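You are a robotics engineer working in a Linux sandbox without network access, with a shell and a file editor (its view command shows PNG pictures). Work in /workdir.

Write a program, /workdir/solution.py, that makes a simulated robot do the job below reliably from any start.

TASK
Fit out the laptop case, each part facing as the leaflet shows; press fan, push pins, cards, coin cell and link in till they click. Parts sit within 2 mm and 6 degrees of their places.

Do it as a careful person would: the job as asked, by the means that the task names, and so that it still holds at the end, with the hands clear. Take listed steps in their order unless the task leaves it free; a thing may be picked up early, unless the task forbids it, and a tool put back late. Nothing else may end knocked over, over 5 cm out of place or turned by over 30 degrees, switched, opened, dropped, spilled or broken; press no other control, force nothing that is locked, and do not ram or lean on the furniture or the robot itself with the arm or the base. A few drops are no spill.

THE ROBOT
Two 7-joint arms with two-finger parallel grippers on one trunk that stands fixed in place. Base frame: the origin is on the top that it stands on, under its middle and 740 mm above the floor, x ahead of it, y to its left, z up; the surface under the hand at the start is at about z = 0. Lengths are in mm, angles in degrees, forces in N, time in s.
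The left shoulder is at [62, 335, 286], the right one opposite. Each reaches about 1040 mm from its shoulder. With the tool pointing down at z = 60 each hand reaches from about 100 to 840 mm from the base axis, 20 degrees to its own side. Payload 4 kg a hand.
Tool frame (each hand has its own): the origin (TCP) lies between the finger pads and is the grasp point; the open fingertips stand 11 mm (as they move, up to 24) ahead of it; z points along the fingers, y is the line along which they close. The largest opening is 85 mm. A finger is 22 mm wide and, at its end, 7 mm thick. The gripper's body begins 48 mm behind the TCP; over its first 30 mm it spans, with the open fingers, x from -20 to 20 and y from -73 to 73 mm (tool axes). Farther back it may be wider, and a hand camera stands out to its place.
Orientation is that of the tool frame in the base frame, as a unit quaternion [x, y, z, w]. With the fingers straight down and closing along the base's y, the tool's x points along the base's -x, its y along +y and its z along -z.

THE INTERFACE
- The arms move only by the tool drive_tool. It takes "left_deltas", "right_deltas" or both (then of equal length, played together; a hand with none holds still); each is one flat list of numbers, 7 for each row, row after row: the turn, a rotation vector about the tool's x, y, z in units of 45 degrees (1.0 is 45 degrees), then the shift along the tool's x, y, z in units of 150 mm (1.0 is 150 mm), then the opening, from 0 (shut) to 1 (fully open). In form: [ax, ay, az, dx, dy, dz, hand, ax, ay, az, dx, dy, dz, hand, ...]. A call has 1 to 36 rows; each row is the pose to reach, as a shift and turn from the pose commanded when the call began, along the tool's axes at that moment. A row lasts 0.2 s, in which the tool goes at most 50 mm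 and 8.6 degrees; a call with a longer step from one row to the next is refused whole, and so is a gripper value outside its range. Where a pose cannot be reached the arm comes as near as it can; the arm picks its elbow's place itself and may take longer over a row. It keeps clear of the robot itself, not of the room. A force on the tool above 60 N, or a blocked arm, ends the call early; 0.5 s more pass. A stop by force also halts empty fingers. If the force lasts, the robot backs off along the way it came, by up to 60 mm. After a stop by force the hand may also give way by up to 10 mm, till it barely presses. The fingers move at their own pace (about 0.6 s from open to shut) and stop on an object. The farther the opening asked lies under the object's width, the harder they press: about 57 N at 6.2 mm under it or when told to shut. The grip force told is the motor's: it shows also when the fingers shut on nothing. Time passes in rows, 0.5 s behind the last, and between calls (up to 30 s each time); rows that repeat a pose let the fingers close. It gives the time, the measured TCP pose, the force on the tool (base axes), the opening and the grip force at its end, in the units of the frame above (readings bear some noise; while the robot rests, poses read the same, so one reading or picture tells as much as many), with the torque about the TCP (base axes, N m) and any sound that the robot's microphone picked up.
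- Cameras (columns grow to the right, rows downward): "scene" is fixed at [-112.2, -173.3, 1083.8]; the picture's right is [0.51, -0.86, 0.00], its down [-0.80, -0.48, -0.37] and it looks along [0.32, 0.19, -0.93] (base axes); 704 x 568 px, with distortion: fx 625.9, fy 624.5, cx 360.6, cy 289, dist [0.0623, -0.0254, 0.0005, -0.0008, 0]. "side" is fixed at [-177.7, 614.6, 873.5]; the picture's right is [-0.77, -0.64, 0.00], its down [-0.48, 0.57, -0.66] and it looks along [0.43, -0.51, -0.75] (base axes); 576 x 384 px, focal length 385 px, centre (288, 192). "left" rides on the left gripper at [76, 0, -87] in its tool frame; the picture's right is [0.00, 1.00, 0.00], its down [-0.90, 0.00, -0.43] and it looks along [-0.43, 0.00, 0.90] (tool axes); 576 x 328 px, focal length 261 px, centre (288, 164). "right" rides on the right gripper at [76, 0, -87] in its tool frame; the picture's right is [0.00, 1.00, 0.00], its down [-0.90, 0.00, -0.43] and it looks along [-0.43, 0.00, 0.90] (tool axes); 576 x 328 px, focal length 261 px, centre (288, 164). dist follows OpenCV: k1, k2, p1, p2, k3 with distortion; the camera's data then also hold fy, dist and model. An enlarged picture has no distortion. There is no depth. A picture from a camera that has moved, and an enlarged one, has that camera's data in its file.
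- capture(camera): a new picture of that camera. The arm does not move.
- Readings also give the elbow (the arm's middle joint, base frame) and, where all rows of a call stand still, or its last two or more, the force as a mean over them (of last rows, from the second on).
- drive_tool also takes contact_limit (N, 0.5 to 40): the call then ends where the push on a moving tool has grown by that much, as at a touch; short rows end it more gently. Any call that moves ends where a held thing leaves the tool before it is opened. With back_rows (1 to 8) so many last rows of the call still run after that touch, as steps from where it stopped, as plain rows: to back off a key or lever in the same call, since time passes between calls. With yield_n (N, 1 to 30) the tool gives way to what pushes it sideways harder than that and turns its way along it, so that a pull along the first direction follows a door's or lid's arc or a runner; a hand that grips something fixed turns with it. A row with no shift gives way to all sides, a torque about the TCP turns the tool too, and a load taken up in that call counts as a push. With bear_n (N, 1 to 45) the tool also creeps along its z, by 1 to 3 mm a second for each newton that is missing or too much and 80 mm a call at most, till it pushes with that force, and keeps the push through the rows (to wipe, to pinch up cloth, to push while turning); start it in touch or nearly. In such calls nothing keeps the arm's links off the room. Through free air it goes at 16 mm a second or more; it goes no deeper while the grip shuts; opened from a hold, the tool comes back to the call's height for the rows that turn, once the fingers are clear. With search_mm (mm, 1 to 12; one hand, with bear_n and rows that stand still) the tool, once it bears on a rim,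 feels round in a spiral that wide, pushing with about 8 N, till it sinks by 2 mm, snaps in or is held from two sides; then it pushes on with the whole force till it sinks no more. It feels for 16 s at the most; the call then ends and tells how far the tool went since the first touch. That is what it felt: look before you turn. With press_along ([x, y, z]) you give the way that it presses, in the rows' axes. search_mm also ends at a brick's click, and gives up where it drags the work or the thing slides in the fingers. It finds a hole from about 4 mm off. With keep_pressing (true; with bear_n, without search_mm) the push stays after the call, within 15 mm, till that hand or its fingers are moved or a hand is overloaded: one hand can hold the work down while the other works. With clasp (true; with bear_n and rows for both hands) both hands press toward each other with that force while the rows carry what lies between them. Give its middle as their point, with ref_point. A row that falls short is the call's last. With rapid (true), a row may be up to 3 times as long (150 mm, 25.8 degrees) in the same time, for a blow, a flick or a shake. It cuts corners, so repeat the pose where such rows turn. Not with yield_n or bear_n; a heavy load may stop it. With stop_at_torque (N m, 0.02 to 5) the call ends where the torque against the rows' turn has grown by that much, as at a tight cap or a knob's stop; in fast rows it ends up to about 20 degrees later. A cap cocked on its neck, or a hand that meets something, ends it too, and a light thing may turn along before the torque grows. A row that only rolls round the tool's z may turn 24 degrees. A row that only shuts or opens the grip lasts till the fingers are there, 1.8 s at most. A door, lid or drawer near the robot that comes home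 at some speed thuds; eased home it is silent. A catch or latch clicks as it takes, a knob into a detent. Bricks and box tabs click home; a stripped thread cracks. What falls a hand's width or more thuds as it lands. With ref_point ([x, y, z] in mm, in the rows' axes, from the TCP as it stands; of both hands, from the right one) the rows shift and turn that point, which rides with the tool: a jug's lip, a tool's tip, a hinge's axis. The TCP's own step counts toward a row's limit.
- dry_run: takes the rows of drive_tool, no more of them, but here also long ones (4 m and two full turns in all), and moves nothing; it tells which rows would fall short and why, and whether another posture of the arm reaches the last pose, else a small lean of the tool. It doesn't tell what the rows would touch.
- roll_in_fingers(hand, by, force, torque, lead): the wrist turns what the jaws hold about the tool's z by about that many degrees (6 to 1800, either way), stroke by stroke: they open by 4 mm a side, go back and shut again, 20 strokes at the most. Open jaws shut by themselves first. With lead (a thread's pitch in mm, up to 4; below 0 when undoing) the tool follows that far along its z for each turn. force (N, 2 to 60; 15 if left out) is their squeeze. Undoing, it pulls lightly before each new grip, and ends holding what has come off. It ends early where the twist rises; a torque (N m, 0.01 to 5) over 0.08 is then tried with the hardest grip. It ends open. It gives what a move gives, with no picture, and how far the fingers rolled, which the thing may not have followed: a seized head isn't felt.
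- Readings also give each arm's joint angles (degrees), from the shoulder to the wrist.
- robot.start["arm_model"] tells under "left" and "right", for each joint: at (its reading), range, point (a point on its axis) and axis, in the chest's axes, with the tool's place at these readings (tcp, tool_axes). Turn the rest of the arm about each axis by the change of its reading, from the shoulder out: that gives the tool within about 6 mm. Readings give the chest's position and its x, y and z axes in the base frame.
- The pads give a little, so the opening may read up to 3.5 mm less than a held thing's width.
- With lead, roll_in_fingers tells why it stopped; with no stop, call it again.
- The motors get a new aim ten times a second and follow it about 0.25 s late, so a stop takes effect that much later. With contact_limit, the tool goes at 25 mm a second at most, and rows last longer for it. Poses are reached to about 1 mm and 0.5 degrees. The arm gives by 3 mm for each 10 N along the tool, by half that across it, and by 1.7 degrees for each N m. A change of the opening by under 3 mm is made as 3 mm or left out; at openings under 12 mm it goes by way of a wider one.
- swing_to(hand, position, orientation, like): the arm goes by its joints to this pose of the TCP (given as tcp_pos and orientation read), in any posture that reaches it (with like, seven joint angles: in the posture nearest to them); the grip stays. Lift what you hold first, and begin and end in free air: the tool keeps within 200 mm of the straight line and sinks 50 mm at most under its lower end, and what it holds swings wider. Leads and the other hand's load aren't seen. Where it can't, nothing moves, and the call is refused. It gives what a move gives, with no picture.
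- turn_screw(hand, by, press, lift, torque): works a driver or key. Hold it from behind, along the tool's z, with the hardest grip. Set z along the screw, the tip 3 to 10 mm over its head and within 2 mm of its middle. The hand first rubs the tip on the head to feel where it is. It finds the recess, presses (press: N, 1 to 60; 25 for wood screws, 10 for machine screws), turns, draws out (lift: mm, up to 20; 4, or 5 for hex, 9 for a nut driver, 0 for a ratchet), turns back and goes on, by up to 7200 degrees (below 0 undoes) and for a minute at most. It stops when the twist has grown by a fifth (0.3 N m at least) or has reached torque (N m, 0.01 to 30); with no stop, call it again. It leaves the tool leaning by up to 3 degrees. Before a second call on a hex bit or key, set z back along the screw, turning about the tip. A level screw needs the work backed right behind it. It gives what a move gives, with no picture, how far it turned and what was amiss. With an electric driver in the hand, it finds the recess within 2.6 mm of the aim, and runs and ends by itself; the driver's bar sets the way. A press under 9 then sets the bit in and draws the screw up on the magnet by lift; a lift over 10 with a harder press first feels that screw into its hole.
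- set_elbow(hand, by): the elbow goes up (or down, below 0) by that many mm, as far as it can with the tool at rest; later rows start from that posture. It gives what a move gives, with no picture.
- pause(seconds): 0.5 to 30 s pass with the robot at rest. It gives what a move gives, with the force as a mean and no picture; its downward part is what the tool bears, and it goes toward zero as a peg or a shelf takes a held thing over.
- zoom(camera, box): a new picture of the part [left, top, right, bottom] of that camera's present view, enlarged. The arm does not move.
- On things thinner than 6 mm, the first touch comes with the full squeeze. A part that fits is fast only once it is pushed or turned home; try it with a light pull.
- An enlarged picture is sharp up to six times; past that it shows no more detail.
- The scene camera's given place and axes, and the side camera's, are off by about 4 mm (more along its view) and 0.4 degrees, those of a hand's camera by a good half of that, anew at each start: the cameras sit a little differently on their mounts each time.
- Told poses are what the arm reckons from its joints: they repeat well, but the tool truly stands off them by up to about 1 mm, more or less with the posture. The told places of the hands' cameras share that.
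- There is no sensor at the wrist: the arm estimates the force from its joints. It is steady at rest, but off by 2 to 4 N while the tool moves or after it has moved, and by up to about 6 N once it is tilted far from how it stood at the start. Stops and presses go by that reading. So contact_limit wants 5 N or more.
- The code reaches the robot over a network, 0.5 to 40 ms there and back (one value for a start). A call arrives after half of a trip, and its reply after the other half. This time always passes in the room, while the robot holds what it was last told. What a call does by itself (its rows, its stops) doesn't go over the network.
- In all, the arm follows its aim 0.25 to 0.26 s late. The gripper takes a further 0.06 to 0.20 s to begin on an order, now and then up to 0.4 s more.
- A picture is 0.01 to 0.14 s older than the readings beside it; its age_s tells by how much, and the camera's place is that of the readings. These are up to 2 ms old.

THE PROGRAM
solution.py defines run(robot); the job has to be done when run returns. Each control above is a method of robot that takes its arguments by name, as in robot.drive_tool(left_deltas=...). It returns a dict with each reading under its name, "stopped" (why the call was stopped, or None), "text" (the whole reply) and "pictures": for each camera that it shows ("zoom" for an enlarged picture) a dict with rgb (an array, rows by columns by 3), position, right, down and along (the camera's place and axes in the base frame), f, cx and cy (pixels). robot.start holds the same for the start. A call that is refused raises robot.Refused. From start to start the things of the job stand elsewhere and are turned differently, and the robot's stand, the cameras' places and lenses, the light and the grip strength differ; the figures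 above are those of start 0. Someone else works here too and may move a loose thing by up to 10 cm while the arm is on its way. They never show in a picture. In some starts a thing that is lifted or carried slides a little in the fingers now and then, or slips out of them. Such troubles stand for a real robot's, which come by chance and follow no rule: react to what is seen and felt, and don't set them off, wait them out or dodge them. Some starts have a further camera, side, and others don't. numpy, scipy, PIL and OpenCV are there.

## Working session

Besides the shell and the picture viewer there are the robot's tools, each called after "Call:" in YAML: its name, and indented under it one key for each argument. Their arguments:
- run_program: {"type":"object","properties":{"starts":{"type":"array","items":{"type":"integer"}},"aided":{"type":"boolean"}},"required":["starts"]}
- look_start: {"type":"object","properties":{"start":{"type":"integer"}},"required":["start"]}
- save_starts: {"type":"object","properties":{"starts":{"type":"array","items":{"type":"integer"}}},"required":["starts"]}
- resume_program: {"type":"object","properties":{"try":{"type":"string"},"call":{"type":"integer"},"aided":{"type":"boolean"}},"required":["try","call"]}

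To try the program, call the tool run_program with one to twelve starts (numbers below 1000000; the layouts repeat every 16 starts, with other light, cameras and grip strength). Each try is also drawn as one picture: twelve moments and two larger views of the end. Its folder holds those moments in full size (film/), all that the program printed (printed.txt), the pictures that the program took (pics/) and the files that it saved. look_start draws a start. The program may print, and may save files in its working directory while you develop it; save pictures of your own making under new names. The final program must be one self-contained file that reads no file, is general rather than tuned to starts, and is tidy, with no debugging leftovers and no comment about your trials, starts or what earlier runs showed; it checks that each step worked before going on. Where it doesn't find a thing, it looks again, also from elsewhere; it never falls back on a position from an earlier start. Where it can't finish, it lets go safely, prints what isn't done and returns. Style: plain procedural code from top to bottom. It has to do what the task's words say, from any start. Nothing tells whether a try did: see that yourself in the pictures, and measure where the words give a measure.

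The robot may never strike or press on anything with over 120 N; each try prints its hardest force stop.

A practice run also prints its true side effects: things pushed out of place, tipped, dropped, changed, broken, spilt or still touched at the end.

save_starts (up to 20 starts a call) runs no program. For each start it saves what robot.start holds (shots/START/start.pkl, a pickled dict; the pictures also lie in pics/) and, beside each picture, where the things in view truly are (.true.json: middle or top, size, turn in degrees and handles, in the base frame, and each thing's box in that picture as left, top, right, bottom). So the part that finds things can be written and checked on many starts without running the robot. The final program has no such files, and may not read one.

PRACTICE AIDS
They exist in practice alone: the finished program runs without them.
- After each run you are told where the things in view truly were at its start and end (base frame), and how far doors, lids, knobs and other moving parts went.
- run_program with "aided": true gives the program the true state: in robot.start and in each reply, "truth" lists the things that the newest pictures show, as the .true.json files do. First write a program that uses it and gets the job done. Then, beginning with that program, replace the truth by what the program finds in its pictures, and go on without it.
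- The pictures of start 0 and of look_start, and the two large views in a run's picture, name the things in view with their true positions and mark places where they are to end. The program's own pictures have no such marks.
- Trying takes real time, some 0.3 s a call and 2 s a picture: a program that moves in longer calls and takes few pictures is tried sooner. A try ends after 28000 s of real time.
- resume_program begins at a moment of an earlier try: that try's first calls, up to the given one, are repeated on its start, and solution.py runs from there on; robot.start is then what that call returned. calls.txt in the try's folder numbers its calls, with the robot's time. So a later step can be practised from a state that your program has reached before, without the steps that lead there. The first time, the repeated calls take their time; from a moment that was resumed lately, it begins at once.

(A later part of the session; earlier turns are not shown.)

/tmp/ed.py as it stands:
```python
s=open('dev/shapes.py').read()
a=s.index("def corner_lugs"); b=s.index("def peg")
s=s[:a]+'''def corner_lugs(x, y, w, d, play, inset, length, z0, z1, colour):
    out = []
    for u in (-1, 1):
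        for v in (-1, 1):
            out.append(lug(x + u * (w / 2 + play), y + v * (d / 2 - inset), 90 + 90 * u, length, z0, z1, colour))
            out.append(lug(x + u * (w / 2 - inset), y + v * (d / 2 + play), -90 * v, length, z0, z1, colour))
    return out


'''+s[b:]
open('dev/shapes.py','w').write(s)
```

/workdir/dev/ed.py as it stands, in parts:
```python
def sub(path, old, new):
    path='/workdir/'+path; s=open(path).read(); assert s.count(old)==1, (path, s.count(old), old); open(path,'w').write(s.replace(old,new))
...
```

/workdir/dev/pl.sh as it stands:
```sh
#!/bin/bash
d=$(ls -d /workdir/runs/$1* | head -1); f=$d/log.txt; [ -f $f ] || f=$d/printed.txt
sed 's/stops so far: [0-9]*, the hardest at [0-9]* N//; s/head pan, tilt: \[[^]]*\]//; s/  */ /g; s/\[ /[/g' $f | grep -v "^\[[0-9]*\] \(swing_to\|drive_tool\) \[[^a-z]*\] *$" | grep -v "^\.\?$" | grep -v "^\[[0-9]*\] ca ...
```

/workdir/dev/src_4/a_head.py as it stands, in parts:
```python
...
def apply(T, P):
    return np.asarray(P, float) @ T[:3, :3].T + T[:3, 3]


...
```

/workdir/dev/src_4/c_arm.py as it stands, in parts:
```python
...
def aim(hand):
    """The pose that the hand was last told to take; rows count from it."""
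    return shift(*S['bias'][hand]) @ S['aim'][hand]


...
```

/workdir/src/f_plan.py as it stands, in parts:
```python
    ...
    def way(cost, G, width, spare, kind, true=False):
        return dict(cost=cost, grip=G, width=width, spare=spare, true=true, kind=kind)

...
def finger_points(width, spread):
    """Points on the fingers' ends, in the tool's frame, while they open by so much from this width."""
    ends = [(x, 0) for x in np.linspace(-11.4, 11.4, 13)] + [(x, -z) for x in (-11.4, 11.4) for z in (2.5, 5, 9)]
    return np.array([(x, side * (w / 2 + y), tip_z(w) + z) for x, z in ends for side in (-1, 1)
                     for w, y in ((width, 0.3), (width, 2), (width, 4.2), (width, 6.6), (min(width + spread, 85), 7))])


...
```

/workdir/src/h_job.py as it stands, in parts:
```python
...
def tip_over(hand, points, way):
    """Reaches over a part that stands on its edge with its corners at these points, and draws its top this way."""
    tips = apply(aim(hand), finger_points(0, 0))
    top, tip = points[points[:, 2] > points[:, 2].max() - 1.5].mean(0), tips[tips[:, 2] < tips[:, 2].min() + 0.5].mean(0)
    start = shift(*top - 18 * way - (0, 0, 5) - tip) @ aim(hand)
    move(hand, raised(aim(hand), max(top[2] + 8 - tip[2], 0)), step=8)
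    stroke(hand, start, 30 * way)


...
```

```bash
cd /workdir && cat src/f_plan.py
```

```text
# ---------------------------------------------------------------- choosing a grip

# The leaflet's steps: the part, its seat in the case and whether it is pressed.
STEPS = [('speaker', (-134, -65, 11), False), ('speaker', (134, -65, 11), False),
         ('hinge', (-122, 88.5, 11), False), ('hinge', (122, 88.5, 11), False),
         ('port', (125, 29, 12.7), False), ('touchpad', (0, -65, 11), False), ('fan', (-124.05, 19, 11), True),
         ('sink', (-58, 61, 17), False), ('pin', (-58, 84, 19), True), ('pin', (-58, 38, 19), True),
         ('memory', (18, 75, 15.3), True), ('memory', (18, 29, 15.3), True), ('coin', (-62, -5, 15.5), True),
         ('storage', (8, -11, 15.3), True), ('link', (96, 9, 16.5), True), ('radio', (118, 40.2, 16.4), True),
         ('battery', (0, -65, 14.3), False)]

# Where a part may be held on its way to the seat: what the hold costs, the closing line's angle from the part's y,
# the width, the place of the fingertips, how much higher they may stay, and how far the hold may slide along the part.
HOLDS = dict(speaker=[(0, 90, 21.9, (0, 0, 2), 4.2, 12)],
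             hinge=[(0, 90, 39.7, (0, 5, 0), 1.1, 0), (0.8, 0, 18.7, (0, 4, 1), 2.5, 0)],
             port=[(0, 90, 44, (0, 0, -1), 1.7, 24)],
             touchpad=[(0, 0, 40, (0, 0, -1), 1.7, 24)],
             fan=[(0, 0, 52, (0, 0, 2), 4, 12), (0.8, 90, 52, (0, 0, 2), 4, 12)],
             sink=[(0, 0, 10, (-28, 0, 1.5), 2, 0), (0.8, 0, 15.8, (-55, 0, -3), 3, 0)],
             memory=[(0, 0, 30, (0, 0, -1), 1.7, 20), (0.8, 90, 68, (0, 0, -1), 1.7, 6)],
             coin=[(0.8 * n, axis, 19.8, (0, 0, -1.6), 2.2, 4) for n, axis in enumerate((0, 90, 45, 135))],
             storage=[(0, 0, 22, (0, 0, -1), 1.7, 24), (0.8, 90, 80.1, (0, 0, -1), 1.7, 0)],
             link=[(0, 0, 13.9, (0, 0, -0.2), 2, 12), (0.8, 90, 44, (0, 0, -0.2), 2, 0)],
             radio=[(0, 90, 22.1, (0, 0, -0.9), 1.6, 6), (0.8, 0, 30, (0, 0, -0.9), 1.6, 6)],
             battery=[(0, 0, 53.6, (0, 0, 1), 2.5, 30)])
TILTS = (0, 8, -8, 15, -15, 22, -22, 30, -30, 36, -36, 43, -43)
OPEN_BY = 8.0
LET_GO = 3.0


def home(k):
    name, place, _ = STEPS[k]
    return shift(*place) @ ry(-90 * (name == 'pin'))


def corner_at(corner, yaw, tilt, width):
    """The tool's pose that puts the fingertips' lower corner at this point."""
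    return shift(*corner) @ pointing(yaw, tilt) @ shift(np.copysign(11, tilt), 0, -tip_z(width))


def grips(name, T):
    """The usual ways to hold a part that lies at T. grip is the tool's pose in the part's frame;
    a grip that is not true serves only to lay the part down elsewhere."""
    found = pin_grips(T) if name == 'pin' else []
    for n, (cost, axis, width, place, spare, play) in enumerate(HOLDS.get(name, []) if lean(T) < 40 else []):
        for slide, tilt, flip in product({play * share for share in (-1, -0.5, -0.25, 0, 0.25, 0.5, 1)}, TILTS, (0, 180)):
            a, depth = np.radians(abs(tilt) + 0.01), spare + 0.6
            back = np.copysign(min(22 * np.cos(a), depth / np.tan(a)) - depth * np.tan(a), tilt) / 2
            back *= 0.3 if name == 'coin' and tilt else 1
            G = shift(*place) @ rz(axis) @ shift(slide, 0, 0) @ rz(flip) @ corner_at((-back, 0, 0), 0, tilt, width)
            found.append(dict(cost=cost + abs(tilt) / 8 + abs(slide) / 5, grip=G, width=width, spare=spare, true=True, kind=(n, round(slide / 16))))
    return found


def ranked(ways):
    """The best ways first; a kind that has failed costs more."""
    return sorted((dict(way, cost=way['cost'] + 4 * S['missed'].count(way['kind'])) for way in ways), key=lambda way: way['cost'])


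def closing_frames(name, T):
    """Frames at a part's middle, given in its own frame, along whose y the fingers may close: along one of
    its axes, or level and square to its edges. Each comes with a cost."""
    axes = apply(frame(T[:3, :3]), np.r_[np.eye(3), unit(np.array([(1, 1, 0), (1, -1, 0)]))[:2 * (name == 'coin')]])
    lines = [axis for axis in axes if abs(axis[2]) < 0.55] + [unit(np.cross(axis, (0, 0, 1))) for axis in axes if abs(axis[2]) < 0.9]
    for n, y in enumerate(lines):
        x, skew = unit(np.cross(y, (0, 0, 1))), 90 - climb(np.abs(axes @ y).max())
        if skew < 35 and all(abs(y @ other) < 0.998 for other in lines[:n]):
            yield frame(T[:3, :3].T @ np.c_[x, y, np.cross(x, y)], middle_of(name)), skew / 5 + abs(climb(y[2])) / 6


def flanks(name, F):
    """A grid of x and z in a frame, and how far a part stands out there to either side along y."""
    P = apply(inv(F), SHAPES[name]['points'])
    z, x = np.mgrid[P[:, 2].max() + 1:P[:, 2].min() - 3:-0.4, P[:, 0].min() - 22:P[:, 0].max() + 22]
    enter, leave = crossings(SHAPES[name], *(apply(F, np.c_[x.ravel(), np.full(x.size, y), z.ravel()]) for y in (-150, 150)))
    return x, z, [np.float32(np.where(enter < leave, 300 * out - 150, -999).max(1).reshape(x.shape)) for out in (1 - enter, leave)]


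def free_grips(name, T):
    """For a part that lies awkwardly: every grip whose width stays the same when the fingers are a little off.
    It costs the more, the smaller and the farther out the hold is, and the less the hand can turn the part upright with it."""
    up, aside = np.mgrid[30:-0.1:-0.4, -30:31]
    for F, cost in closing_frames(name, T) if name != 'pin' else []:
        x, z, sides = flanks(name, F)
        for tilt in (0.01, 15, -15, 28, -28, 36, -36, 45, -45, 55, -55):
            at = apply(inv(corner_at((0, 0, 0), 0, tilt, 20)), np.dstack([aside, 0 * up, up]))
            pad = np.maximum.accumulate(((np.abs(at[..., 0]) < 11.1) & (at[..., 2] < tip_z(20) + 0.1))[::-1])[::-1]
            near, far = (cv2.dilate(side, np.uint8(pad), anchor=(30, len(pad) - 1)) for side in sides)
            area, moment = (cv2.filter2D(0.4 * weight * (sides[0] > -999), -1, np.float32(pad), anchor=(30, len(pad) - 1)) for weight in (1, x))
            change = np.maximum(*(cv2.morphologyEx(side, cv2.MORPH_GRADIENT, np.ones((3, 5))) for side in (near, far)))
            steady = (change < 0.5) & (near + far > (30 if name == 'touchpad' else 3.8)) & (near + far < 78)
            for c, (yaw, sign) in product(range(2, x.shape[1], 5), ((0, 1), (180, -1))):
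                for first, end in np.flatnonzero(np.diff(np.r_[0, steady[:, c], 0])).reshape(-1, 2):
                    r = min(end - 1, first + 9)
                    if r > first + 1:
                        width, lever = float(near[r, c] + far[r, c]), moment[r, c] / area[r, c]
                        G = F @ corner_at((x[r, c], (far[r, c] - near[r, c]) / 2, z[r, c]), yaw, sign * tilt, width)
                        left = min((left for left, _ in put_poses(name, resting(name), G, width)), default=180) if lean(T) > 30 else 0
                        price = cost + abs(tilt) / 8 + abs(lever) / 6 + 12 / area[r, c] + 0.4 * (first + 9 - r) + toppling(left)
                        yield dict(cost=price + 2, grip=G, width=width, spare=0.4 * (r - first) - 0.4, true=False,
                                   kind=(round(width / 3), round(lever / 14), cost > 0.5 and abs((T @ F)[2, 1]) > 0.05))


def pin_grips(T):
    """A lying pin is taken nearly square to the fingers with its shaft standing out past their side, so that the hand
    can turn over and set it in; one that stands on its shaft is taken from above. Else it is taken by its head, its shaft
    or its ends, to be laid where there is room for that; aslant if it stands on its head."""
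    def way(cost, G, width, spare, kind, true=False):
        return dict(cost=cost, grip=G, width=width, spare=spare, true=true, kind=kind)

    def over(tilt, z, width):
        return corner_at((-np.copysign(11 - abs(tilt) / 4, tilt), 0, z), 0, tilt, width)

    found, slant, steep, flat = [], climb(T[2, 0]), abs(T[2, 0]), abs(T[2, 2])
    depth, slides = 5.5 * flat + 4 * steep - 0.5, {round(slide * flat) for slide in (0, 7, -7)}
    for tilt, yaw, slide in product(TILTS, range(0, 360, 30 if steep > 0.94 else 180), slides):
        cost = 0.1 + (4.3 - abs(tilt) / 10 if slant < -37 else abs(tilt) / 8) + abs(slide) / 8 + 2 * (slant > 37)
        G = shift(4, 0, 0) @ ry(slant) @ shift(slide, 0, 0) @ rz(yaw) @ over(tilt, -depth, 11)
        found.append(way(cost, G, 11, depth - 2.2 + steep, ('head', round(slide / 7), yaw % 180 // 60)))
    if slant > 37:
        return found + [way(0, ry(90) @ rz(yaw) @ over(0, 2, 11), 11, 2.8, yaw % 180 // 60, True) for yaw in range(0, 360, 30)]
    if slant < -37:
        return found + [way(5, ry(-90) @ rz(yaw) @ over(0, 0.6, 4.1), 4.1, 1.5, 'shaft') for yaw in range(0, 360, 30)]
    for tilt, flip, slide in product(TILTS, (0, 180), (0, 7, -7)):
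        G = shift(1.1, slide, 0) @ rz(flip + 90) @ over(tilt, -3, 13.8)
        found.append(way(2.1 + abs(tilt) / 8 + abs(slide) / 8, G, 13.8, 1.8, ('ends', slide)))
    for tilt, flip in product((0.01, 8), (0, 180)):
        G = shift(-1 - tilt / 8, 0, -2.4) @ rz(flip) @ corner_at((0, 0, 0), 0, tilt if flip else -tilt, 4.1)
        found.append(way(2.5 + tilt / 8, G, 4.1, 1.7, 'shaft'))
    return found + [way(0, corner_at((20.3, 0, -5.2), 0, -10, 11), 11, 1.2, 'square', True)]


def seat_poses(k, G):
    """The poses in the case's frame at which a part held so is let in. A pin leans a little to keep the hand's body off the case."""
    name, place, _ = STEPS[k]
    if name != 'pin':
        return [home(k)]
    slant = max(21 + climb(G[0, 2]), 0)
    return [shift(*place) @ rz(yaw) @ shift(0, 0, -4.5) @ ry(slant - 90) @ shift(4.5, 0, 0) for yaw in range(0, 360, 15)]


def finger_points(width, spread):
    """Points on the fingers' ends, in the tool's frame, while they open by so much from this width."""
    ends = [(x, 0) for x in np.linspace(-11.4, 11.4, 13)] + [(x, -z) for x in (-11.4, 11.4) for z in (2.5, 5, 9)]
    return np.array([(x, side * (w / 2 + y), tip_z(w) + z) for x, z in ends for side in (-1, 1)
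                     for w, y in ((width, 0.3), (width, 2), (width, 4.2), (width, 6.6), (min(width + spread, 85), 7))])


def headroom(T, width, spread, things, most=9.0):
    """How far the tool has to stay above this pose for the fingers to keep off these things."""
    points = apply(T, finger_points(width, spread))
    near = [(shape, pose) for shape, pose in things if distances(shape, pose, points.mean(0)[None])[0] < width / 2 + 30]
    for rise in np.arange(0, most, 0.3):
        if all(distances(shape, pose, points + (0, 0, rise)).min() > 0.05 for shape, pose in near):
            return rise
    return np.inf


def load_of(name, G):
    """The corners of a box around a held part, in the tool's frame."""
    points = SHAPES[name]['points']
    return apply(inv(G), list(product(*np.c_[points.min(0), points.max(0)])))


def workable(hand, T, width, load=NOTHING, room=0.0):
    """Whether the hand can work at this pose and come to it from above."""
    return reachable(hand, (T, raised(T, 45)), width, load, room)


def ground_under(thing, points):
    """How high the ground is under points beside a part. A part on its pad has the tray around it."""
    low = lowest(thing['name'], thing['T'])
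    if low > 10 or within_case(thing['T']):
        return np.full(len(points), min(low, TRAY))
    levels = []
    for view in thing['views']:
        uv = project(view, level(points[:, :2], 3))
        covered = [hidden(shape, T, ground(view, uv, low) + (*offset, 0), view['T'][:3, 3]) for offset in circle(0, 0, 1.6, 6)
                   for shape, T in ((SHAPES[thing['name']], thing['T']), view['blockers'][0])]
        levels.append(np.where(np.any(covered, axis=0), np.inf, floor_level(view, uv[None])[0]))
    levels = np.min(levels + [np.full(len(points), np.inf)], axis=0)
    return np.where((levels > low + 3) & (levels < np.inf), levels, low)


def neighbours(thing):
    """The other parts and the case, as they stand around a part: (shape, pose). What it rests on may be touched,
    so the case counts as lying no higher than the part's lowest point allows."""
    name, T = thing['name'], thing['T']
    others = [(SHAPES[other['name']], other['T']) for other in S['things']
              if other['score'] > 0.55 and norm(other['T'][:2, 3] - T[:2, 3]) > 9]
    sunk = np.clip(distances(SHAPES['case'], thing['case'], apply(T, SHAPES[name]['points'])).min(), -1.5, 0)
    return others + [(shape, raised(thing['case'] @ U, sunk)) for shape, U in in_case()]


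def pick_rise(thing, way, spread):
    """How far a grip has to be raised to keep the fingers off all else."""
    pose = thing['T'] @ way['grip']
    points = apply(pose, finger_points(way['width'], spread))
    rise = max((ground_under(thing, points) - points[:, 2]).max(), 0)
    return rise + headroom(raised(pose, rise), way['width'], spread, neighbours(thing), way['spare'] - rise)


def ways_out(thing):
    """Short ways sideways for a part; first those along which, and after which, least stands around it."""
    def crowding(way):
        return sum(((12 - distances(footprint, shift(*way * share), blocked)).clip(0) ** 2).sum() for share in (0.5, 1, 1))

    points = apply(thing['T'], SHAPES[thing['name']]['points'])
    footprint, z = model([prism(points[:, :2], -50, 90, 'dark')]), points[:, 2].min() + 2
    low, high = points.min(0) - 36, points.max(0) + 36
    P = level(np.mgrid[low[0]:high[0]:2, low[1]:high[1]:2].reshape(2, -1).T, z)
    blocked = P[np.any([ground_under(thing, P) > z] + [distances(shape, pose, P) < 0 for shape, pose in neighbours(thing) + scenery()[:1]], axis=0)]
    return sorted(S['random'].permutation(level(np.r_[circle(0, 0, 10, 12), circle(0, 0, 18, 12)], 0)), key=crowding)


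def stretch(hand, T):
    """A small cost for working near either end of the arm's reach."""
    return ((norm(apply(T, (0, 0, -310)) - shoulder(hand)) - 480) / 250) ** 4


def looked_from(thing, hand, pose):
    """Whether the last close look at a part was taken by this hand, from above about this pose."""
    if not thing['looks'] or thing['looks'][-1][0] != hand:
        return False
    d = gap(thing['looks'][-1][1], pose)
    return norm(d[:3]) < 32 and norm(d[3:]) < 25


def lifts(thing, way):
    """The hands that can take a part with this grip, each with the grip as it then is. Where there is little room,
    the fingers open less. A grip that needs one more look costs the more, the more looks there have been."""
    pose = thing['T'] @ way['grip']
    costs = {hand: way['cost'] + stretch(hand, pose) + min(len(thing['looks']), 3) * (not looked_from(thing, hand, pose))
             for hand in SIDE if workable(hand, pose, way['width'] + OPEN_BY)}
    for spread in (OPEN_BY, LET_GO + 0.5) if costs else ():
        rise = pick_rise(thing, way, spread)
        if rise < np.inf:
            return [dict(way, hand=hand, rise=rise, spread=spread, grip=inv(thing['T']) @ raised(pose, rise),
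                         cost=cost + rise + (OPEN_BY - spread) / 2) for hand, cost in costs.items()]
    return []


def way_in(k, hand, G, width, source):
    """The best pose at the seat for a part held so, for a hand that comes from a pose: (cost, pose in the case's frame)."""
    found, before = [(np.inf, None)], posture(hand, source) if source is not None else None
    for seat in seat_poses(k, G):
        T = S['case'] @ seat @ G
        if workable(hand, T, width, load_of(STEPS[k][0], G)):
            far = 0 if before is None else sweep(before, posture(hand, T)) / 200
            cramped = 1 - workable(hand, T, width, room=15)
            rise = headroom(seat @ G, width, LET_GO, in_case(), 6)
            found.append((rise / 2 + max(rise - 3, 0) + stretch(hand, T) + far + cramped, seat))
    return min(found, key=lambda way: way[0])


def direct_plan(k, thing):
    """The best way for one hand to take a part to its seat, or None."""
    best = dict(cost=12)
    for way in ranked(grips(thing['name'], thing['T'])):
        if way['cost'] >= best['cost'] - 0.6:
            break
        for lift in lifts(thing, way) if way['true'] else []:
            extra, seat = way_in(k, lift['hand'], lift['grip'], lift['width'], thing['T'] @ lift['grip'])
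            if lift['cost'] + extra < best['cost']:
                best = dict(lift, cost=lift['cost'] + extra, seat=seat)
    return best if 'seat' in best else None


def detour(spots, source):
    """What the way from a point to the case costs by way of these spots. Behind the robot's stand there is little room."""
    return norm(spots - S['case'][:3, 3], axis=1) + 0.6 * norm(spots - source, axis=1) + 5 * np.maximum(60 - spots[:, 0], 0)


def bare_mat(points):
    """Whether the pictures of the whole bench show the bare mat at these points, which come in rows and columns."""
    return np.any([floor_level(view, project(view, points)) == 0 for view in S['views']], axis=0)


def free_spots(name, margin, source):
    """For each place on the bare mat, the poses in which a part rests there with this much room around it.
    Those on the shortest way from a point to the case come first."""
    x, y = np.meshgrid(np.arange(*S['bench'][:, 0], 4), np.arange(*S['bench'][:, 1], 4))
    P = np.stack([x, y, 0 * x], -1)
    bare = cv2.medianBlur(np.uint8(bare_mat(P)), 5)
    for thing in S['things']:
        bare[norm(P[..., :2] - thing['T'][:2, 3], axis=-1) < norm(SHAPES[thing['name']]['points'], axis=1).max()] = 0
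    room = cv2.distanceTransform(np.pad(bare, 1), cv2.DIST_L2, 5)[1:-1, 1:-1] * 4
    spots = P[::6, ::6][room[::6, ::6] > margin]
    outline = np.linspace(*load_of(name, np.eye(4)).reshape(2, 4, 3), 7)
    for spot in spots[np.argsort(detour(spots, source))]:
        rests = [shift(*spot) @ rz(yaw) @ resting(name) for yaw in range(0, 360, 45)]
        yield [rest for rest in rests if sample(room, (apply(rest, outline) - P[0, 0])[..., :2] / 4).min() > margin]


def resting(name):
    """How a part lies on the mat the right way up."""
    stance = stances(name)[0][0]
    return stance @ ry(4.5) @ shift(0, 0, -1.2) if name == 'sink' else stance


def put_poses(name, rest, G, width):
    """The tool's poses that lay a part held so on the mat, the truest first, each with the lean that the part is left with.
    Where the hand cannot turn far enough, the part is stood on an edge, so that it falls into its rest.
    A pin that was taken standing is let go with its shaft still a little raised."""
    if name == 'pin':
        rest = rest @ ry(np.clip(climb(G[0, 2]) - 20, 0, 20)) @ rx(np.degrees(np.arctan2(-G[1, 2], -G[2, 2])))
    T, points = rest @ G, apply(inv(G), SHAPES[name]['points'])
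    x, y, z = T[2, :3]
    roll, tilt = 30 * np.sign(y) * (abs(y) > 0.65), heading((-z, x)) * (abs(y) < 0.9)
    fingers = finger_points(width, OPEN_BY + 2)
    for most in sorted({min(abs(tilt), limit) for limit in range(36, 90, 6)}, reverse=True):
        up = T[:3, :3] @ apply(ry(-np.copysign(most, tilt)) @ rx(roll), (0, 0, -1))
        U = frame(turn(unit(np.cross(up, (0, 0, 1))), 90 - climb(up[2]))) @ T
        foot = points[apply(U, points)[:, 2].argmin()]
        U = shift(*apply(T, foot) - apply(U, foot)) @ U
        U = raised(U, 0.3 - apply(U, np.r_[fingers, points])[:, 2].min())
        if bottom(hand_balls(U)[:len(HAND_BALLS)]) > 14:
            yield 90 - climb(up[2]), U


def toppling(left):
    """What it costs to let a part go with this much lean; the steeper it stands, the likelier it is to fall the wrong way."""
    return left / 20 + max(left - 55, 0) / 2


def staging_plan(k, ways_up, source):
    """A way to lay a part, held in one of these ways, on the mat where it can be taken anew for its seat, or None."""
    name = STEPS[k][0]
    onward = ((way, hand) for way in sorted(grips(name, resting(name)), key=lambda way: way['cost']) for hand in SIDE if way['true'])
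    onward = list(islice(((way, hand) for way, hand in onward if way_in(k, hand, way['grip'], way['width'], None)[0] < np.inf), 32))
    spots = ((room, rests) for room, margin in ((30, 33), (0, 33), (0, 15)) for rests in free_spots(name, margin, source))
    for room, rests in spots if ways_up else []:
        found = []
        for rest in rests:
            later = next((way['cost'] + stretch(hand, rest @ way['grip']) for way, hand in onward if stretch(hand, rest @ way['grip']) < 0.4
                          and workable(hand, rest @ way['grip'], way['width'] + OPEN_BY, room=room)), None)
            for lift in ways_up if later is not None else []:
                for left, T in islice(put_poses(name, rest, lift['grip'], lift['width']), 1 + (room == 0)):
                    if workable(lift['hand'], T, lift['width'], load_of(name, lift['grip']), room):
                        found.append(dict(lift, cost=10 + lift['cost'] + later + stretch(lift['hand'], T) + toppling(left), rest=rest, left=left))
        if found:
            return min(found, key=lambda plan: plan['cost'])
    return None


def plan_for(k, thing):
    """How to take a part: straight to its seat if one grip serves, else to the mat. None if no grip does.
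    The more grips have failed, the sooner it goes by way of the mat."""
    name, T, direct = thing['name'], thing['T'], direct_plan(k, thing)
    if direct and direct['cost'] < 12 - 3 * sum(kind != 'press' for kind in S['missed']):
        return direct
    ways_up = (lift for way in ranked([*grips(name, T), *free_grips(name, T)]) for lift in lifts(thing, way))
    ways_up = sorted(islice(ways_up, 16), key=lambda lift: lift['cost'])
    return staging_plan(k, [lift for lift in ways_up if lift['cost'] < ways_up[0]['cost'] + 6], T[:3, 3]) or direct


def tidied(name, T):
    """Of the poses that look the same, the one nearest to the case's turn; a pin's is the one with its y level."""
    if name == 'pin':
        y = unit(np.cross((0, 0, 1), T[:3, 0])) if abs(T[2, 0]) < 0.999 else T[:3, 1]
        return frame(np.c_[T[:3, 0], y, np.cross(T[:3, 0], y)], T[:3, 3])
    period = ALIKE_AFTER.get(name, 360)
    return T @ rz(-period * round(heading((inv(S['case']) @ T)[:, 0]) / period))
```

```bash
cd /workdir && python3 - <<'EOF'
exec(open('/workdir/dev/ed.py').read())
sub('src/h_job.py', '''    """Reaches over a part that stands on its edge with its corners at these points, and draws its top this way."""
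    tips = apply(aim(hand), finger_points(0, 0))
''', '''    """Reaches over a part that was let go on its edge with its corners at these points, and draws its top this way."""
    points, tips = points - (0, 0, points[:, 2].min()), apply(aim(hand), finger_points(0, 0))
''')
EOF
cat dev/mk.sh; ls runs 2>/dev/null | tail -5; ls; bash dev/pl.sh 045 200 | tail -60
```

```text
# usage: mk.sh "python settings" [extra]
cd /workdir; (cat src/*.py dev/tail.py dev/r1.py ${2:+dev/$2.py}; echo "ONLY=range(17); TRIES=6; DROPS=[]; SEED=0; RESUME=None; BUDGET=2200"; echo "$1") > solution.py; python3 -c "import solution"
044_start211
044_start218
044_start222
045_start211
045_start222
dev
pics
runs
shots
solution.py
src
start0
[35] fix left [-1.81 0.59 -4.01 -0.02 -0.09 0. ]
[55] fix right [0.03 -1.02 -0.31 -0.01 -0.05 0.06]
[96] refused right [17.4 0. -13.4 87.1 -8.7 96.1 81.8] -> [70. 5. 0. 86. -12. 93. 109.] [287. -139. 417.] [110. -2. 399.] other [-86.4 -15.7 2.4 91.9 0.6 104. -1.2]
[121] refused right [-40. 0. 14. 85. 0.4 95.9 53.3] -> [-150. -23. 0. 108. -7. 106. 148.] [242. -583. 425.] [-1. -405. 399.] other [-86.4 -15.7 2.4 91.9 0.6 104. -1.2]
[137] seek battery 0.73(457,371,12)
[137] seek sink 0.75(24,184,5)
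[137] seek port 0.81(467,-431,13)
[137] seek touchpad 0.93(484,-296,14)
[137] seek storage 0.93(289,-303,14)
[137] seek speaker 0.97(260,461,2) 0.96(259,404,3)
[137] seek memory 0.90(350,-294,14) 0.90(412,-288,2)
[137] seek fan 0.85(366,290,12)
[137] seek link 0.76(310,-420,13)
[137] seek hinge 0.91(226,308,1) 0.86(282,307,1)
[137] seek radio 0.92(369,-387,14)
[137] seek coin 0.63(372,-451,0) 0.55(637,-611,15) 0.43(256,-447,0)
[137] seek pin 0.99(437,-190,5) 0.80(270,-533,6) 0.58(494,-189,18) 0.54(494,-175,19) 0.53(489,-205,18)
[137] case [284.1 -2.35 -0. 0. -0. -89.95] leaflet [0. 200. -0. 0. -0. 0.]
[137] ====== 12 coin
[173] DROP cannot flip
[195] locate 2 coin 0.92 [371.3 -448.8 14.4] yaw 92 lean 1.4 moved 2 TRUE(372,-448,15 yaw -87 tilt 0 z[13, 16])
[195] PLAN right tilt 0 cost 1.31 (1, 0) rise 0.0 spread 8.0 
[199] lower short -0.04 lat [-0.24 0.26] F [1.7, -0.1, 2.3] False
[202] picked 19.9 16.3
[209] inhand 3 coin [0.03 0.03 -0.05 0.31 -0.1 0.1 ] [0.94]
[212] lower short -0.26 lat [0.14 0.13] F [-0.7, 1.1, 1.5] False
[220] CHECK 7 [0.38 1.55 2.17] [0.93 0.89] TRUE(279,62,18 yaw -90 tilt 0 z[17, 20])
[225] lower short 0.32 lat [0.13 -0.21] F [-1.1, 0.9, 3.5] True
[229] drive_tool [278.32 61.21 42.65] [-1.8, -0.5, 14.9] heard: snap
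[231] press right True [-2 0 7]@[0.2 0.1 0.1] [-1 0 12]@[-0.1 0.3 0. ] [-2 0 15]@[-0.4 0.5 -1.3]SNAP
[237] refused right [0.2 0.4 10.8 118.8 -0.3 60.6 -19.1] -> [-90. -16. 0. 92. 0. 104. -0.] [336. -379. 244.] [60. -520. 456.] other [-86.3 -15.7 2.5 91.9 0.6 104. -1.2]
```

```bash
cd /workdir && cat src/g_look.py
```

```text
# ---------------------------------------------------------------- looking about

def vantage(point, height, jitter=0.0, thrift=0.0):
    """A hand and a pose from which its camera sees a point from above, clear of the fingers.
    The nearer hand is taken; a parked one counts as farther by thrift."""
    hands = sorted(SIDE, key=lambda hand: norm(point[:2] - shoulder(hand)[:2]) + thrift * S['idle'][hand])
    asides = np.vstack([(0, 0)] + [circle(0, 0, height * r, 8) for r in (0.14, 0.28, 0.44)]) + S['random'].normal(0, jitter, 2)
    for aside in asides:
        eye = np.array([*(point[:2] + aside), height])
        z = unit(point - eye)
        for hand in hands:
            for yaw in (0, 180, 90, -90):
                x = unit(np.cross(z, apply(rz(yaw), (1, 0, 0))))
                T = frame(np.c_[x, np.cross(z, x), z], eye) @ rx(-13) @ inv(CAMERA)
                if reachable(hand, [T], 85, room=15):
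                    return hand, T
    raise Failed('there is nowhere to look from')


def overview(hand, T):
    travel(hand, T)
    if opening(hand) < 80:
        set_fingers(hand, 85)
    return dict(zoom(hand, (288, 100), 165), pose=T)


def calibrate(hand):
    """Finds how the camera truly sits on the hand, from how it sees its own fingers."""
    S['fix'][hand], errors, tips = np.eye(4), [], shift(0, 0, 12)
    starts = [shift(0.8 * u, y, 0.6 * u) for u in np.arange(-8, 9, 2) for y in np.arange(-8, 9, 2)]
    for width in (50, 42, 34, 26, 38, 46, 30, 20):
        set_fingers(hand, width)
        pads = model(finger_solids(opening(hand))[:4])
        pads['edges'] = pads['edges'][pads['edges'][:, [2, 5]].max(1) > tip_z(opening(hand)) - 30]
        view = dict(look(hand, apply(tool(hand), pads['points']), 8), blockers=[])
        fits = [fit(pads, view['tool'] @ start, [view], (3, 3, 4, 0.3, 0.3, 0.4), 1.5, view['tool']) for start in starts]
        T, shares = max(fits, key=lambda result: result[1][0])
        if shares[0] > 0.68:
            errors.append(gap(view['tool'] @ tips, T @ tips))
            starts = [inv(view['tool']) @ T]
        if len(errors) == 5:
            break
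    if not errors:
        raise Failed(f'the {hand} camera does not show its fingers')
    S['fix'][hand] = inv(CAMERA) @ tips @ inv(nudge(np.median(errors, axis=0))) @ inv(tips) @ CAMERA
    set_fingers(hand, 85)


def survey(jitter=0.0):
    """Takes pictures of the whole bench from above."""
    low, high = S['bench']
    places = [vantage(np.array([*(low + (high - low) * (u, v)), 0]), 500, jitter) for v in (0.81, 0.5, 0.19) for u in (0.2, 0.5, 0.8)]
    return [overview(hand, T) for hand, T in sorted(places, key=lambda place: place[0])]


def set_up():
    """Parks both arms, checks the cameras and finds the case, the bench around it and the leaflet."""
    for hand in SIDE:
        move(hand, raised(aim(hand), max(400 - tool(hand)[2, 3], 0)))
    for hand in sorted(SIDE, key=lambda hand: -SIDE[hand] * tool(hand)[1, 3]):
        swing(hand, parking(hand), posture(hand, parking(hand)))
    set_bench(S['bench'])
    for y in (150, -150):
        hand, T = vantage(np.array([290.0, y, 0]), 600)
        travel(hand, T)
        calibrate(hand)
        S['views'].append(zoom(hand, (288, 164), 288))
        pixels = S['views'][-1]['rgb'][:200].reshape(-1, 3)
        S['white'][hand] = np.median(pixels[pixels.min(1) > np.percentile(pixels.min(1), 88)], axis=0)
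    share, S['case'] = find_case(S['views'])
    if share < 0.6:
        S['views'] = survey()
        share, S['case'] = find_case(S['views'])
    if share < 0.6:
        raise Failed('the case was not found')
    set_bench(S['case'][:2, 3] + np.array([(-390, -650), (410, 650)]))
    S['leaflet'] = find_leaflet(S['views'])[1]
    S['views'] = survey()
    S['leaflet'] = find_leaflet(S['views'])[1]
    for name in sorted({step[0] for step in STEPS}, key=lambda name: -size_of(name)):
        seek(name, S['views'], False)


def missing(name):
    return sum(step[0] == name and k not in S['placed'] for k, step in enumerate(STEPS))


def over_case(points):
    return (np.abs(apply(inv(S['case']), points)[..., :2]) < (174, 120)).all(-1)


def within_case(T):
    return over_case(T[:3, 3])


def unclaimed(name, T, case_too):
    """Whether a pose is on the bench and clear of the parts that are known already, and of the case unless that is searched too."""
    if (np.abs(T[:2, 3] - S['bench'].mean(0)) > np.ptp(S['bench'], axis=0) / 2 - 10).any() or (within_case(T) and not case_too):
        return False
    if any(STEPS[k][0] == name and norm((S['case'] @ U)[:2, 3] - T[:2, 3]) < 8 for k, U in S['placed'].items()):
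        return False
    return all(distances(SHAPES[thing['name']], thing['T'], np.array([[*T[:2, 3], thing['T'][2, 3] + 1]]))[0] > 3
               for thing in S['things'] if thing['name'] == name or (thing['score'] > 0.6 and not case_too))


def seek(name, views, lost):
    """Notes the likeliest places of the parts of this name that are still unknown, and a few more where the part is
    small or was lost. A lost one may lie aslant, or in the case."""
    wanted = missing(name) - sum(thing['name'] == name and thing['score'] > 0.6 for thing in S['things'])
    found = sightings(name, views, lambda T: unclaimed(name, T, lost), lost)
    for score, T, view in found[:max(wanted + 3 * (lost or size_of(name) < 25), 0)]:
        score *= 0.7 ** sum(other == name and norm(T[:2, 3] - place) < 10 for other, place in S['doubted'])
        if score > (0.25 if lost else 0.4):
            note(name, T, score, [view], lost)


def note(name, T, score, views=(), fallen=True):
    """Notes where a part lies, the pictures that show it there, and whether it may have fallen."""
    eye = views[-1]['T'] if views else raised(T, 200)
    S['things'].append(dict(name=name, T=tidied(name, T), score=score, views=views, eye=eye, looks=[], fallen=fallen, case=S['case']))


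def forget(thing):
    S['things'] = [other for other in S['things'] if other is not thing]


def doubt(thing):
    """Forgets a part, and lets later sightings at its place count less."""
    forget(thing)
    S['doubted'].append((thing['name'], thing['T'][:2, 3]))


def all_known(name):
    """Whether as many parts of this name are known for sure as are still to be fitted."""
    return sum(thing['name'] == name and thing['score'] > 0.8 for thing in S['things']) >= missing(name)


def search(name, point):
    """Looks for a lost part wherever something has changed since the earlier pictures, beginning near a point.
    Only the newest picture of the case tells what has changed in it."""
    def remoteness(old):
        return norm(ground(old, (288, 164), 0)[:2] - point[:2]) - 1000 * (old is S['before'] and over_case(point))

    def likely():
        return sum(thing['name'] == name and thing['score'] > 0.5 for thing in S['things'])

    S['things'] = [thing for thing in S['things'] if thing['name'] != name or thing['score'] > 0.6]
    known = likely()
    for old in sorted(S['views'] + [S['before']], key=remoteness):
        view = overview(old['hand'], old['pose'])
        view['changed'] = changes(old, view) * np.float32((old is S['before']) | ~over_case(ground(view, PIXELS, 12)))
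        seek(name, [view], True)
        if likely() > known:
            return


def two_views(hand, pose, points, width):
    """Two close pictures of these points from well apart, with the tool turned as in this pose."""
    def serves(T):
        camera = dict(T=T @ CAMERA, f=261.4, c=np.array([288, 164]))
        apart = unit(camera['T'][:3, 3] - middle) @ unit((last @ CAMERA)[:3, 3] - middle) < np.cos(np.radians(13))
        return (apart and (np.abs(project(camera, middle) - (288, 130)) < (200, 105)).all()
                and not hidden(model(finger_solids(wide)), T, middle[None], camera['T'][:3, 3])[0] and reachable(hand, (T, last), wide)
                and room_for(hand, arm_balls(hand, posture(hand, T), 85)) > 6)

    last, middle, wide = raised(pose, 45), points.mean(0), min(width + 36, 85)
    asides = [(-65, 0, 75), (-30, 55, 75), (-30, -55, 75), (-45, 0, 95), (0, 55, 60), (0, -55, 60), (45, 0, 60), (-35, 0, 45),
               (0, 40, 45), (0, -40, 45), (70, 0, 100), (0, 0, 130)]
    firsts = (shift(*apply(rz(heading(pose[:, 1]) + 90), aside)) @ pose for aside in asides)
    first = next(filter(serves, firsts), None)
    if first is None:
        S['barred'].append((hand, pose))
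        raise Failed('there is no second view')
    travel(hand, first)
    set_fingers(hand, wide)
    views = [look(hand, points, 22)]
    if move(hand, last):
        raise Failed('stopped while looking')
    return views + [look(hand, points, 22)]


def case_in(views):
    """Where the case stands as these pictures have it, sought ever wider. A clear answer also corrects its known place."""
    share, T = 0.0, S['case']
    for asides in ([(0, 0), *circle(0, 0, 1.25, 4)], circle(0, 0, 3, 8), circle(0, 0, 4.5, 12)):
        fits = [fit(SHAPES['case'], S['case'] @ shift(*aside, 0), views, (2, 2, 0.8, 0.1, 0.1, 0.3), 1.8, S['case']) for aside in asides]
        share, T = max([(share, T)] + [(shares.mean(), U) for U, shares in fits], key=lambda result: result[0])
        if share > 0.68:
            S['case'] = shift(*(T - S['case'])[:2, 3] / 2, 0) @ S['case']
            break
    return T


def best_fit(name, starts, views, enough):
    """The likeliest of a part's fits from these starts, which end at the first that is likely enough: (likeness, pose).
    A loose part lies on top, so only the fingers may hide its edges."""
    best, views = (0.0, np.eye(4)), [dict(view, blockers=view['blockers'][:1]) for view in views]
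    for start in starts:
        T, shares = fit(SHAPES[name], start, views, looseness(name, (4, 4, 4), 6), 1.8)
        best = max(best, (likeness(name, T, views, shares), T), key=lambda result: result[0])
        if best[0] > enough:
            break
    return best


def contest(name, score, T, views):
    """Where a fit is not beyond doubt, tries the part slid along its sides, since its pattern may repeat,
    and turned about its middle, until nothing is likelier: (likeness, pose)."""
    middle, half = middle_of(name), np.ptp(SHAPES[name]['points'], axis=0) / 2
    angles = () if name in ALIKE_AFTER else (90, 180, 270) if name == 'fan' else (180,)
    turns = [shift(*middle + (*aside, 0)) @ rz(angle) @ shift(*-middle) for angle in angles for aside in [(0, 0), *circle(0, 0, 3, 4)]]
    slides = [shift(*np.eye(3)[axis] * way * by) for axis in (0, 1) for by in np.arange(4, min(half[axis], 37), 4) for way in (-1, 1)]
    for moves, enough, lead in ((slides, 0.9, 0.08), (turns, 0.8, 0.01)):
        if score < enough and name != 'pin':
            rival = best_fit(name, [T @ one for one in moves], views, enough)
            if rival[0] > score + lead:
                return contest(name, *rival, views)
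    return score, T


def jogged(name, score, T, views):
    """Tries a fallen part a little aside, askew and turned over, until nothing is likelier: (likeness, pose)."""
    middle = shift(*middle_of(name))
    jogs = [nudge(step * by) for step in np.diag((3, 3, 3, 12, 12, 12)) for by in (-2, -1, 1, 2)] + [rx(180), ry(180), rz(180)]
    rival = best_fit(name, [T @ middle @ jog @ inv(middle) for jog in jogs], views, 0.8)
    return jogged(name, *rival, views) if rival[0] > score + 0.02 else (score, T)


def locate_pin(T, views):
    """Fits a pin that lies near T to two close pictures, to each by itself, since they may differ by a millimetre: (likeness, pose)."""
    found = []
    for start in [T] + pose_matches('pin', T[:3, 3], views):
        fits = [fit(SHAPES['pin'], start, [view], looseness('pin', (1, 1, 1), 6), 1.2) for view in views]
        found.append((np.mean([likeness('pin', U, [view], shares) for (U, shares), view in zip(fits, views)]), fits[-1][0]))
    score, T = max(found, key=lambda result: result[0])
    return score, fit(SHAPES['pin'], T, views, looseness('pin', (2, 2, 2), 4), 1.2)[0]


def plus_sign(T, view):
    """How clearly all four arms of a coin cell's plus sign stand out from the face between them."""
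    ring = apply(T, level(circle(0, 0, 3, 8), 3.2))
    bright = np.log(sample(view['rgb'], project(view, ring)[None])[0].mean(1) + 8)
    steps = np.diff(np.r_[bright, bright[0]]) * np.resize((1, -1), 8)
    return max(steps.min(), -steps.max()) * (T[:3, 2] @ (view['T'][:3, 3] - T[:3, 3]) > 0)


def coin_side(score, T, views):
    """A coin cell's outline is the same from both sides, so its plus sign tells which one shows: (likeness, pose)."""
    middle = shift(*middle_of('coin'))
    back, face = sorted((T, T @ middle @ rx(180) @ inv(middle)), key=lambda U: U[:3, 2] @ (views[1]['T'] - T)[:3, 3])
    fits = [best_fit('coin', [U @ rz(yaw)], views, 1) for U in (face, back) for yaw in range(0, 90, 18)]
    signed = [result for result in fits if max(plus_sign(result[1], view) for view in views) > 0.07]
    best = max(signed or [best_fit('coin', [back], views, 1)], key=lambda result: result[0])
    return max(score, best[0]), best[1]


def locate(thing, views):
    """Fits a part to two close pictures, trying it level first and, if it has fallen, at last turned every way: (likeness, pose).
    One that has been seen clearly on its back or side is only confirmed."""
    def starts(slant):
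        for (guess, view), way in product(guesses, range(0, 360 if slant else 1, 45 if slant > 10 else 90)):
            axis = apply(rz(heading(guess[:, 0]) + way), (1, 0, 0))
            aslant = frame(turn(axis, slant) @ guess[:3, :3], guess[:3, 3])
            yield from [aslant] + [slid(aslant, view, z - lowest(name, aslant)) for z in (0, TRAY, PAD, 19)]

    name, T = thing['name'], thing['T']
    if name == 'pin':
        return locate_pin(T, views)
    if thing['looks'] and thing['score'] > 1.7 and tumbled(name, T):
        score, U = best_fit(name, [T], views, 1)
        if score > 0.45:
            return (score + thing['score'] - 1) / 2, U
    outline = apply(T, SHAPES[name]['points'])[:, :2]
    found = matches(name, views[1], (outline.min(0) - 20, outline.max(0) + 20), 12, np.clip(size_of(name) / 45, 0.45, 2.5), 1)
    guesses, best = [(T, dict(T=thing['eye']))] + [(U, views[1]) for _, U in found], (0.0, T)
    for slant in (0, 7, 15, 24, 35):
        best = max(best, contest(name, *best_fit(name, starts(slant), views, 0.8), views), key=lambda result: result[0])
        if best[0] > 0.68 or best[0] < 0.15:
            break
    if thing['fallen'] and best[0] < 0.68:
        rivals = [best_fit(name, [start], views, 1) for start in pose_matches(name, apply(T, middle_of(name)), views)]
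        rivals = [best] + sorted(rivals, key=lambda result: -result[0])[:4]
        rival = max((jogged(name, *rival, views) for rival in rivals), key=lambda result: result[0])
        best = contest(name, *rival, views) if rival[0] > best[0] + 0.1 * (best[0] > 0.5) else best
    if thing['fallen'] and name == 'coin' and best[0] > 0.4 and (best[0] < 0.8 or tumbled(name, best[1])):
        return coin_side(*best, views)
    return best


def possible(name, T, score):
    """Whether a loose part can lie so: it is not sunk into the case or another part, and is not itself a fitted part.
    Bits of other things pass for a pin or for a part's back, so one that lies over any of them has to be beyond doubt."""
    if name == 'pin' or tumbled(name, T):
        sure, sink_in = (0.75, 2.2) if name == 'pin' else (0.58, 0)
        core = apply(T, [middle_of(name)]) - (0, 0, sink_in if score > sure else 25)
        others = [(SHAPES[thing['name']], thing['T']) for thing in S['things'] if thing['name'] != name and thing['score'] > 0.6]
        covered = any(hidden(shape, pose, core, core[0] + (0, 0, 60))[0] for shape, pose in scenery() + others)
        if covered or name == 'pin':
            return not covered
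    T = inv(S['case']) @ T
    points = apply(T, np.r_[SHAPES[name]['points'], middles(SHAPES[name])])
    if ((np.abs(points[:, :2]) < (156, 103)).all(1) & (points[:, 2] < FLOOR - 3.5)).any():
        return False
    for other, U in [(STEPS[k][0], U) for k, U in S['placed'].items()]:
        itself = other == name and overlap(name, T, name, U) > (0.3 if T[2, 3] < U[2, 3] + 2.5 else 0.85)
        if itself or distances(SHAPES[other], U, points).min() < -3:
            return False
    return True


def fit_neighbours(thing):
    """Fits the parts that lie next to a part to its close pictures too, since the fingers have to pass between them."""
    shape, T = dict(SHAPES[thing['name']]), thing['T']
    views = [dict(view, blockers=view['blockers'][:1] + [(shape, T)]) for view in thing['views']]
    for other in [other for other in S['things'] if other is not thing and other['score'] > 0.55]:
        name, U = other['name'], other['T']
        if distances(shape, T, apply(U, edge_points(SHAPES[name], np.array([0, 0, 3000.0]), 2)[0])).min() < 16:
            levels = [slid(U, dict(T=other['eye']), z - lowest(name, U)) for z in (0, TRAY, PAD)]
            starts = [shift(*aside, 0) @ one @ rz(yaw) for one in levels for aside in [(0, 0), *circle(0, 0, 5, 6)] for yaw in (0, 9, -9)]
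            fits = [fit(SHAPES[name], start, views, looseness(name, (4, 4, 4), 3), 1.8) for start in [U] + starts]
            U, shares = max(fits, key=lambda result: result[1].sum())
            other['T'] = U if shares.min() > 0.6 else other['T']


def snapped(name, T):
    """A pose that is nearly one of the part's ways to rest on level ground, made exactly so."""
    for stance, _ in stances(name, True) if name != 'pin' else []:
        up = T[:3, :3] @ stance[2, :3]
        if up[2] > 0 and norm(up[:2]) * size_of(name) < (6 if tumbled(name, T) and not within_case(T) else 3):
            middle = apply(T, middle_of(name))
            return shift(*middle) @ frame(turn(unit(np.cross(up, (0, 0, 1))), 90 - climb(up[2]))) @ shift(*-middle) @ T
    return T


def examine(thing, hand, pose, width):
    """Looks closely at a part, from above the pose at which it is to be taken. If one that was plain to see is gone,
    looks around. On the bare mat nothing else can pass for it, so a fainter likeness does. A look that finds it well off its place
    has to be repeated. For a part in the case, the case is fitted to the same pictures, so that their errors cancel."""
    name = thing['name']
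    views = two_views(hand, pose, apply(thing['T'], SHAPES[name]['points']), width)
    score, T = locate(thing, views)
    case = case_in([dict(view, blockers=view['blockers'] + [(SHAPES[name], T)]) for view in views]) if within_case(T) else S['case']
    alone = name != 'pin' and bare_mat(level(circle(*apply(T, middle_of(name))[:2], 8), 0)[None]).all()
    if score < (0.36 if alone else 0.5) or not possible(name, S['case'] @ inv(case) @ T, score):
        doubt(thing)
        if thing['score'] > 0.7 and not all_known(name):
            search(name, thing['T'][:3, 3])
        return
    T = snapped(name, tidied(name, fit(SHAPES[name], T, views, looseness(name, (3, 3, 3), 6), 0.6)[0]))
    if name == 'pin' and T[2, 0] < -0.94:
        T = fit(SHAPES[name], shift(*T[:3, 3]) @ ry(90), views, (3, 3, 3, 0.01, 0.01, 0.01), 1.2)[0]
    over = lowest(name, T) - max(z for z in (-np.inf, 0, TRAY, PAD) if z < lowest(name, T))
    if 0.6 < over < 3 and not within_case(T):
        T = slid(T, views[1], 0.6 - over)
    off = norm(apply(T - thing['T'], middle_of(name))[:2]) > 14
    thing.update(T=T, case=case, score=1 + score, views=views, eye=views[1]['T'], looks=thing['looks'] + [(None if off else hand, pose)])
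    S['things'] = [other for other in S['things'] if other is thing or overlap(name, T, other['name'], other['T']) < 0.1
                   or other['score'] > (thing['score'] if other['name'] == name else 0.55 if thing['fallen'] else 0.75)]
    fit_neighbours(thing)
```

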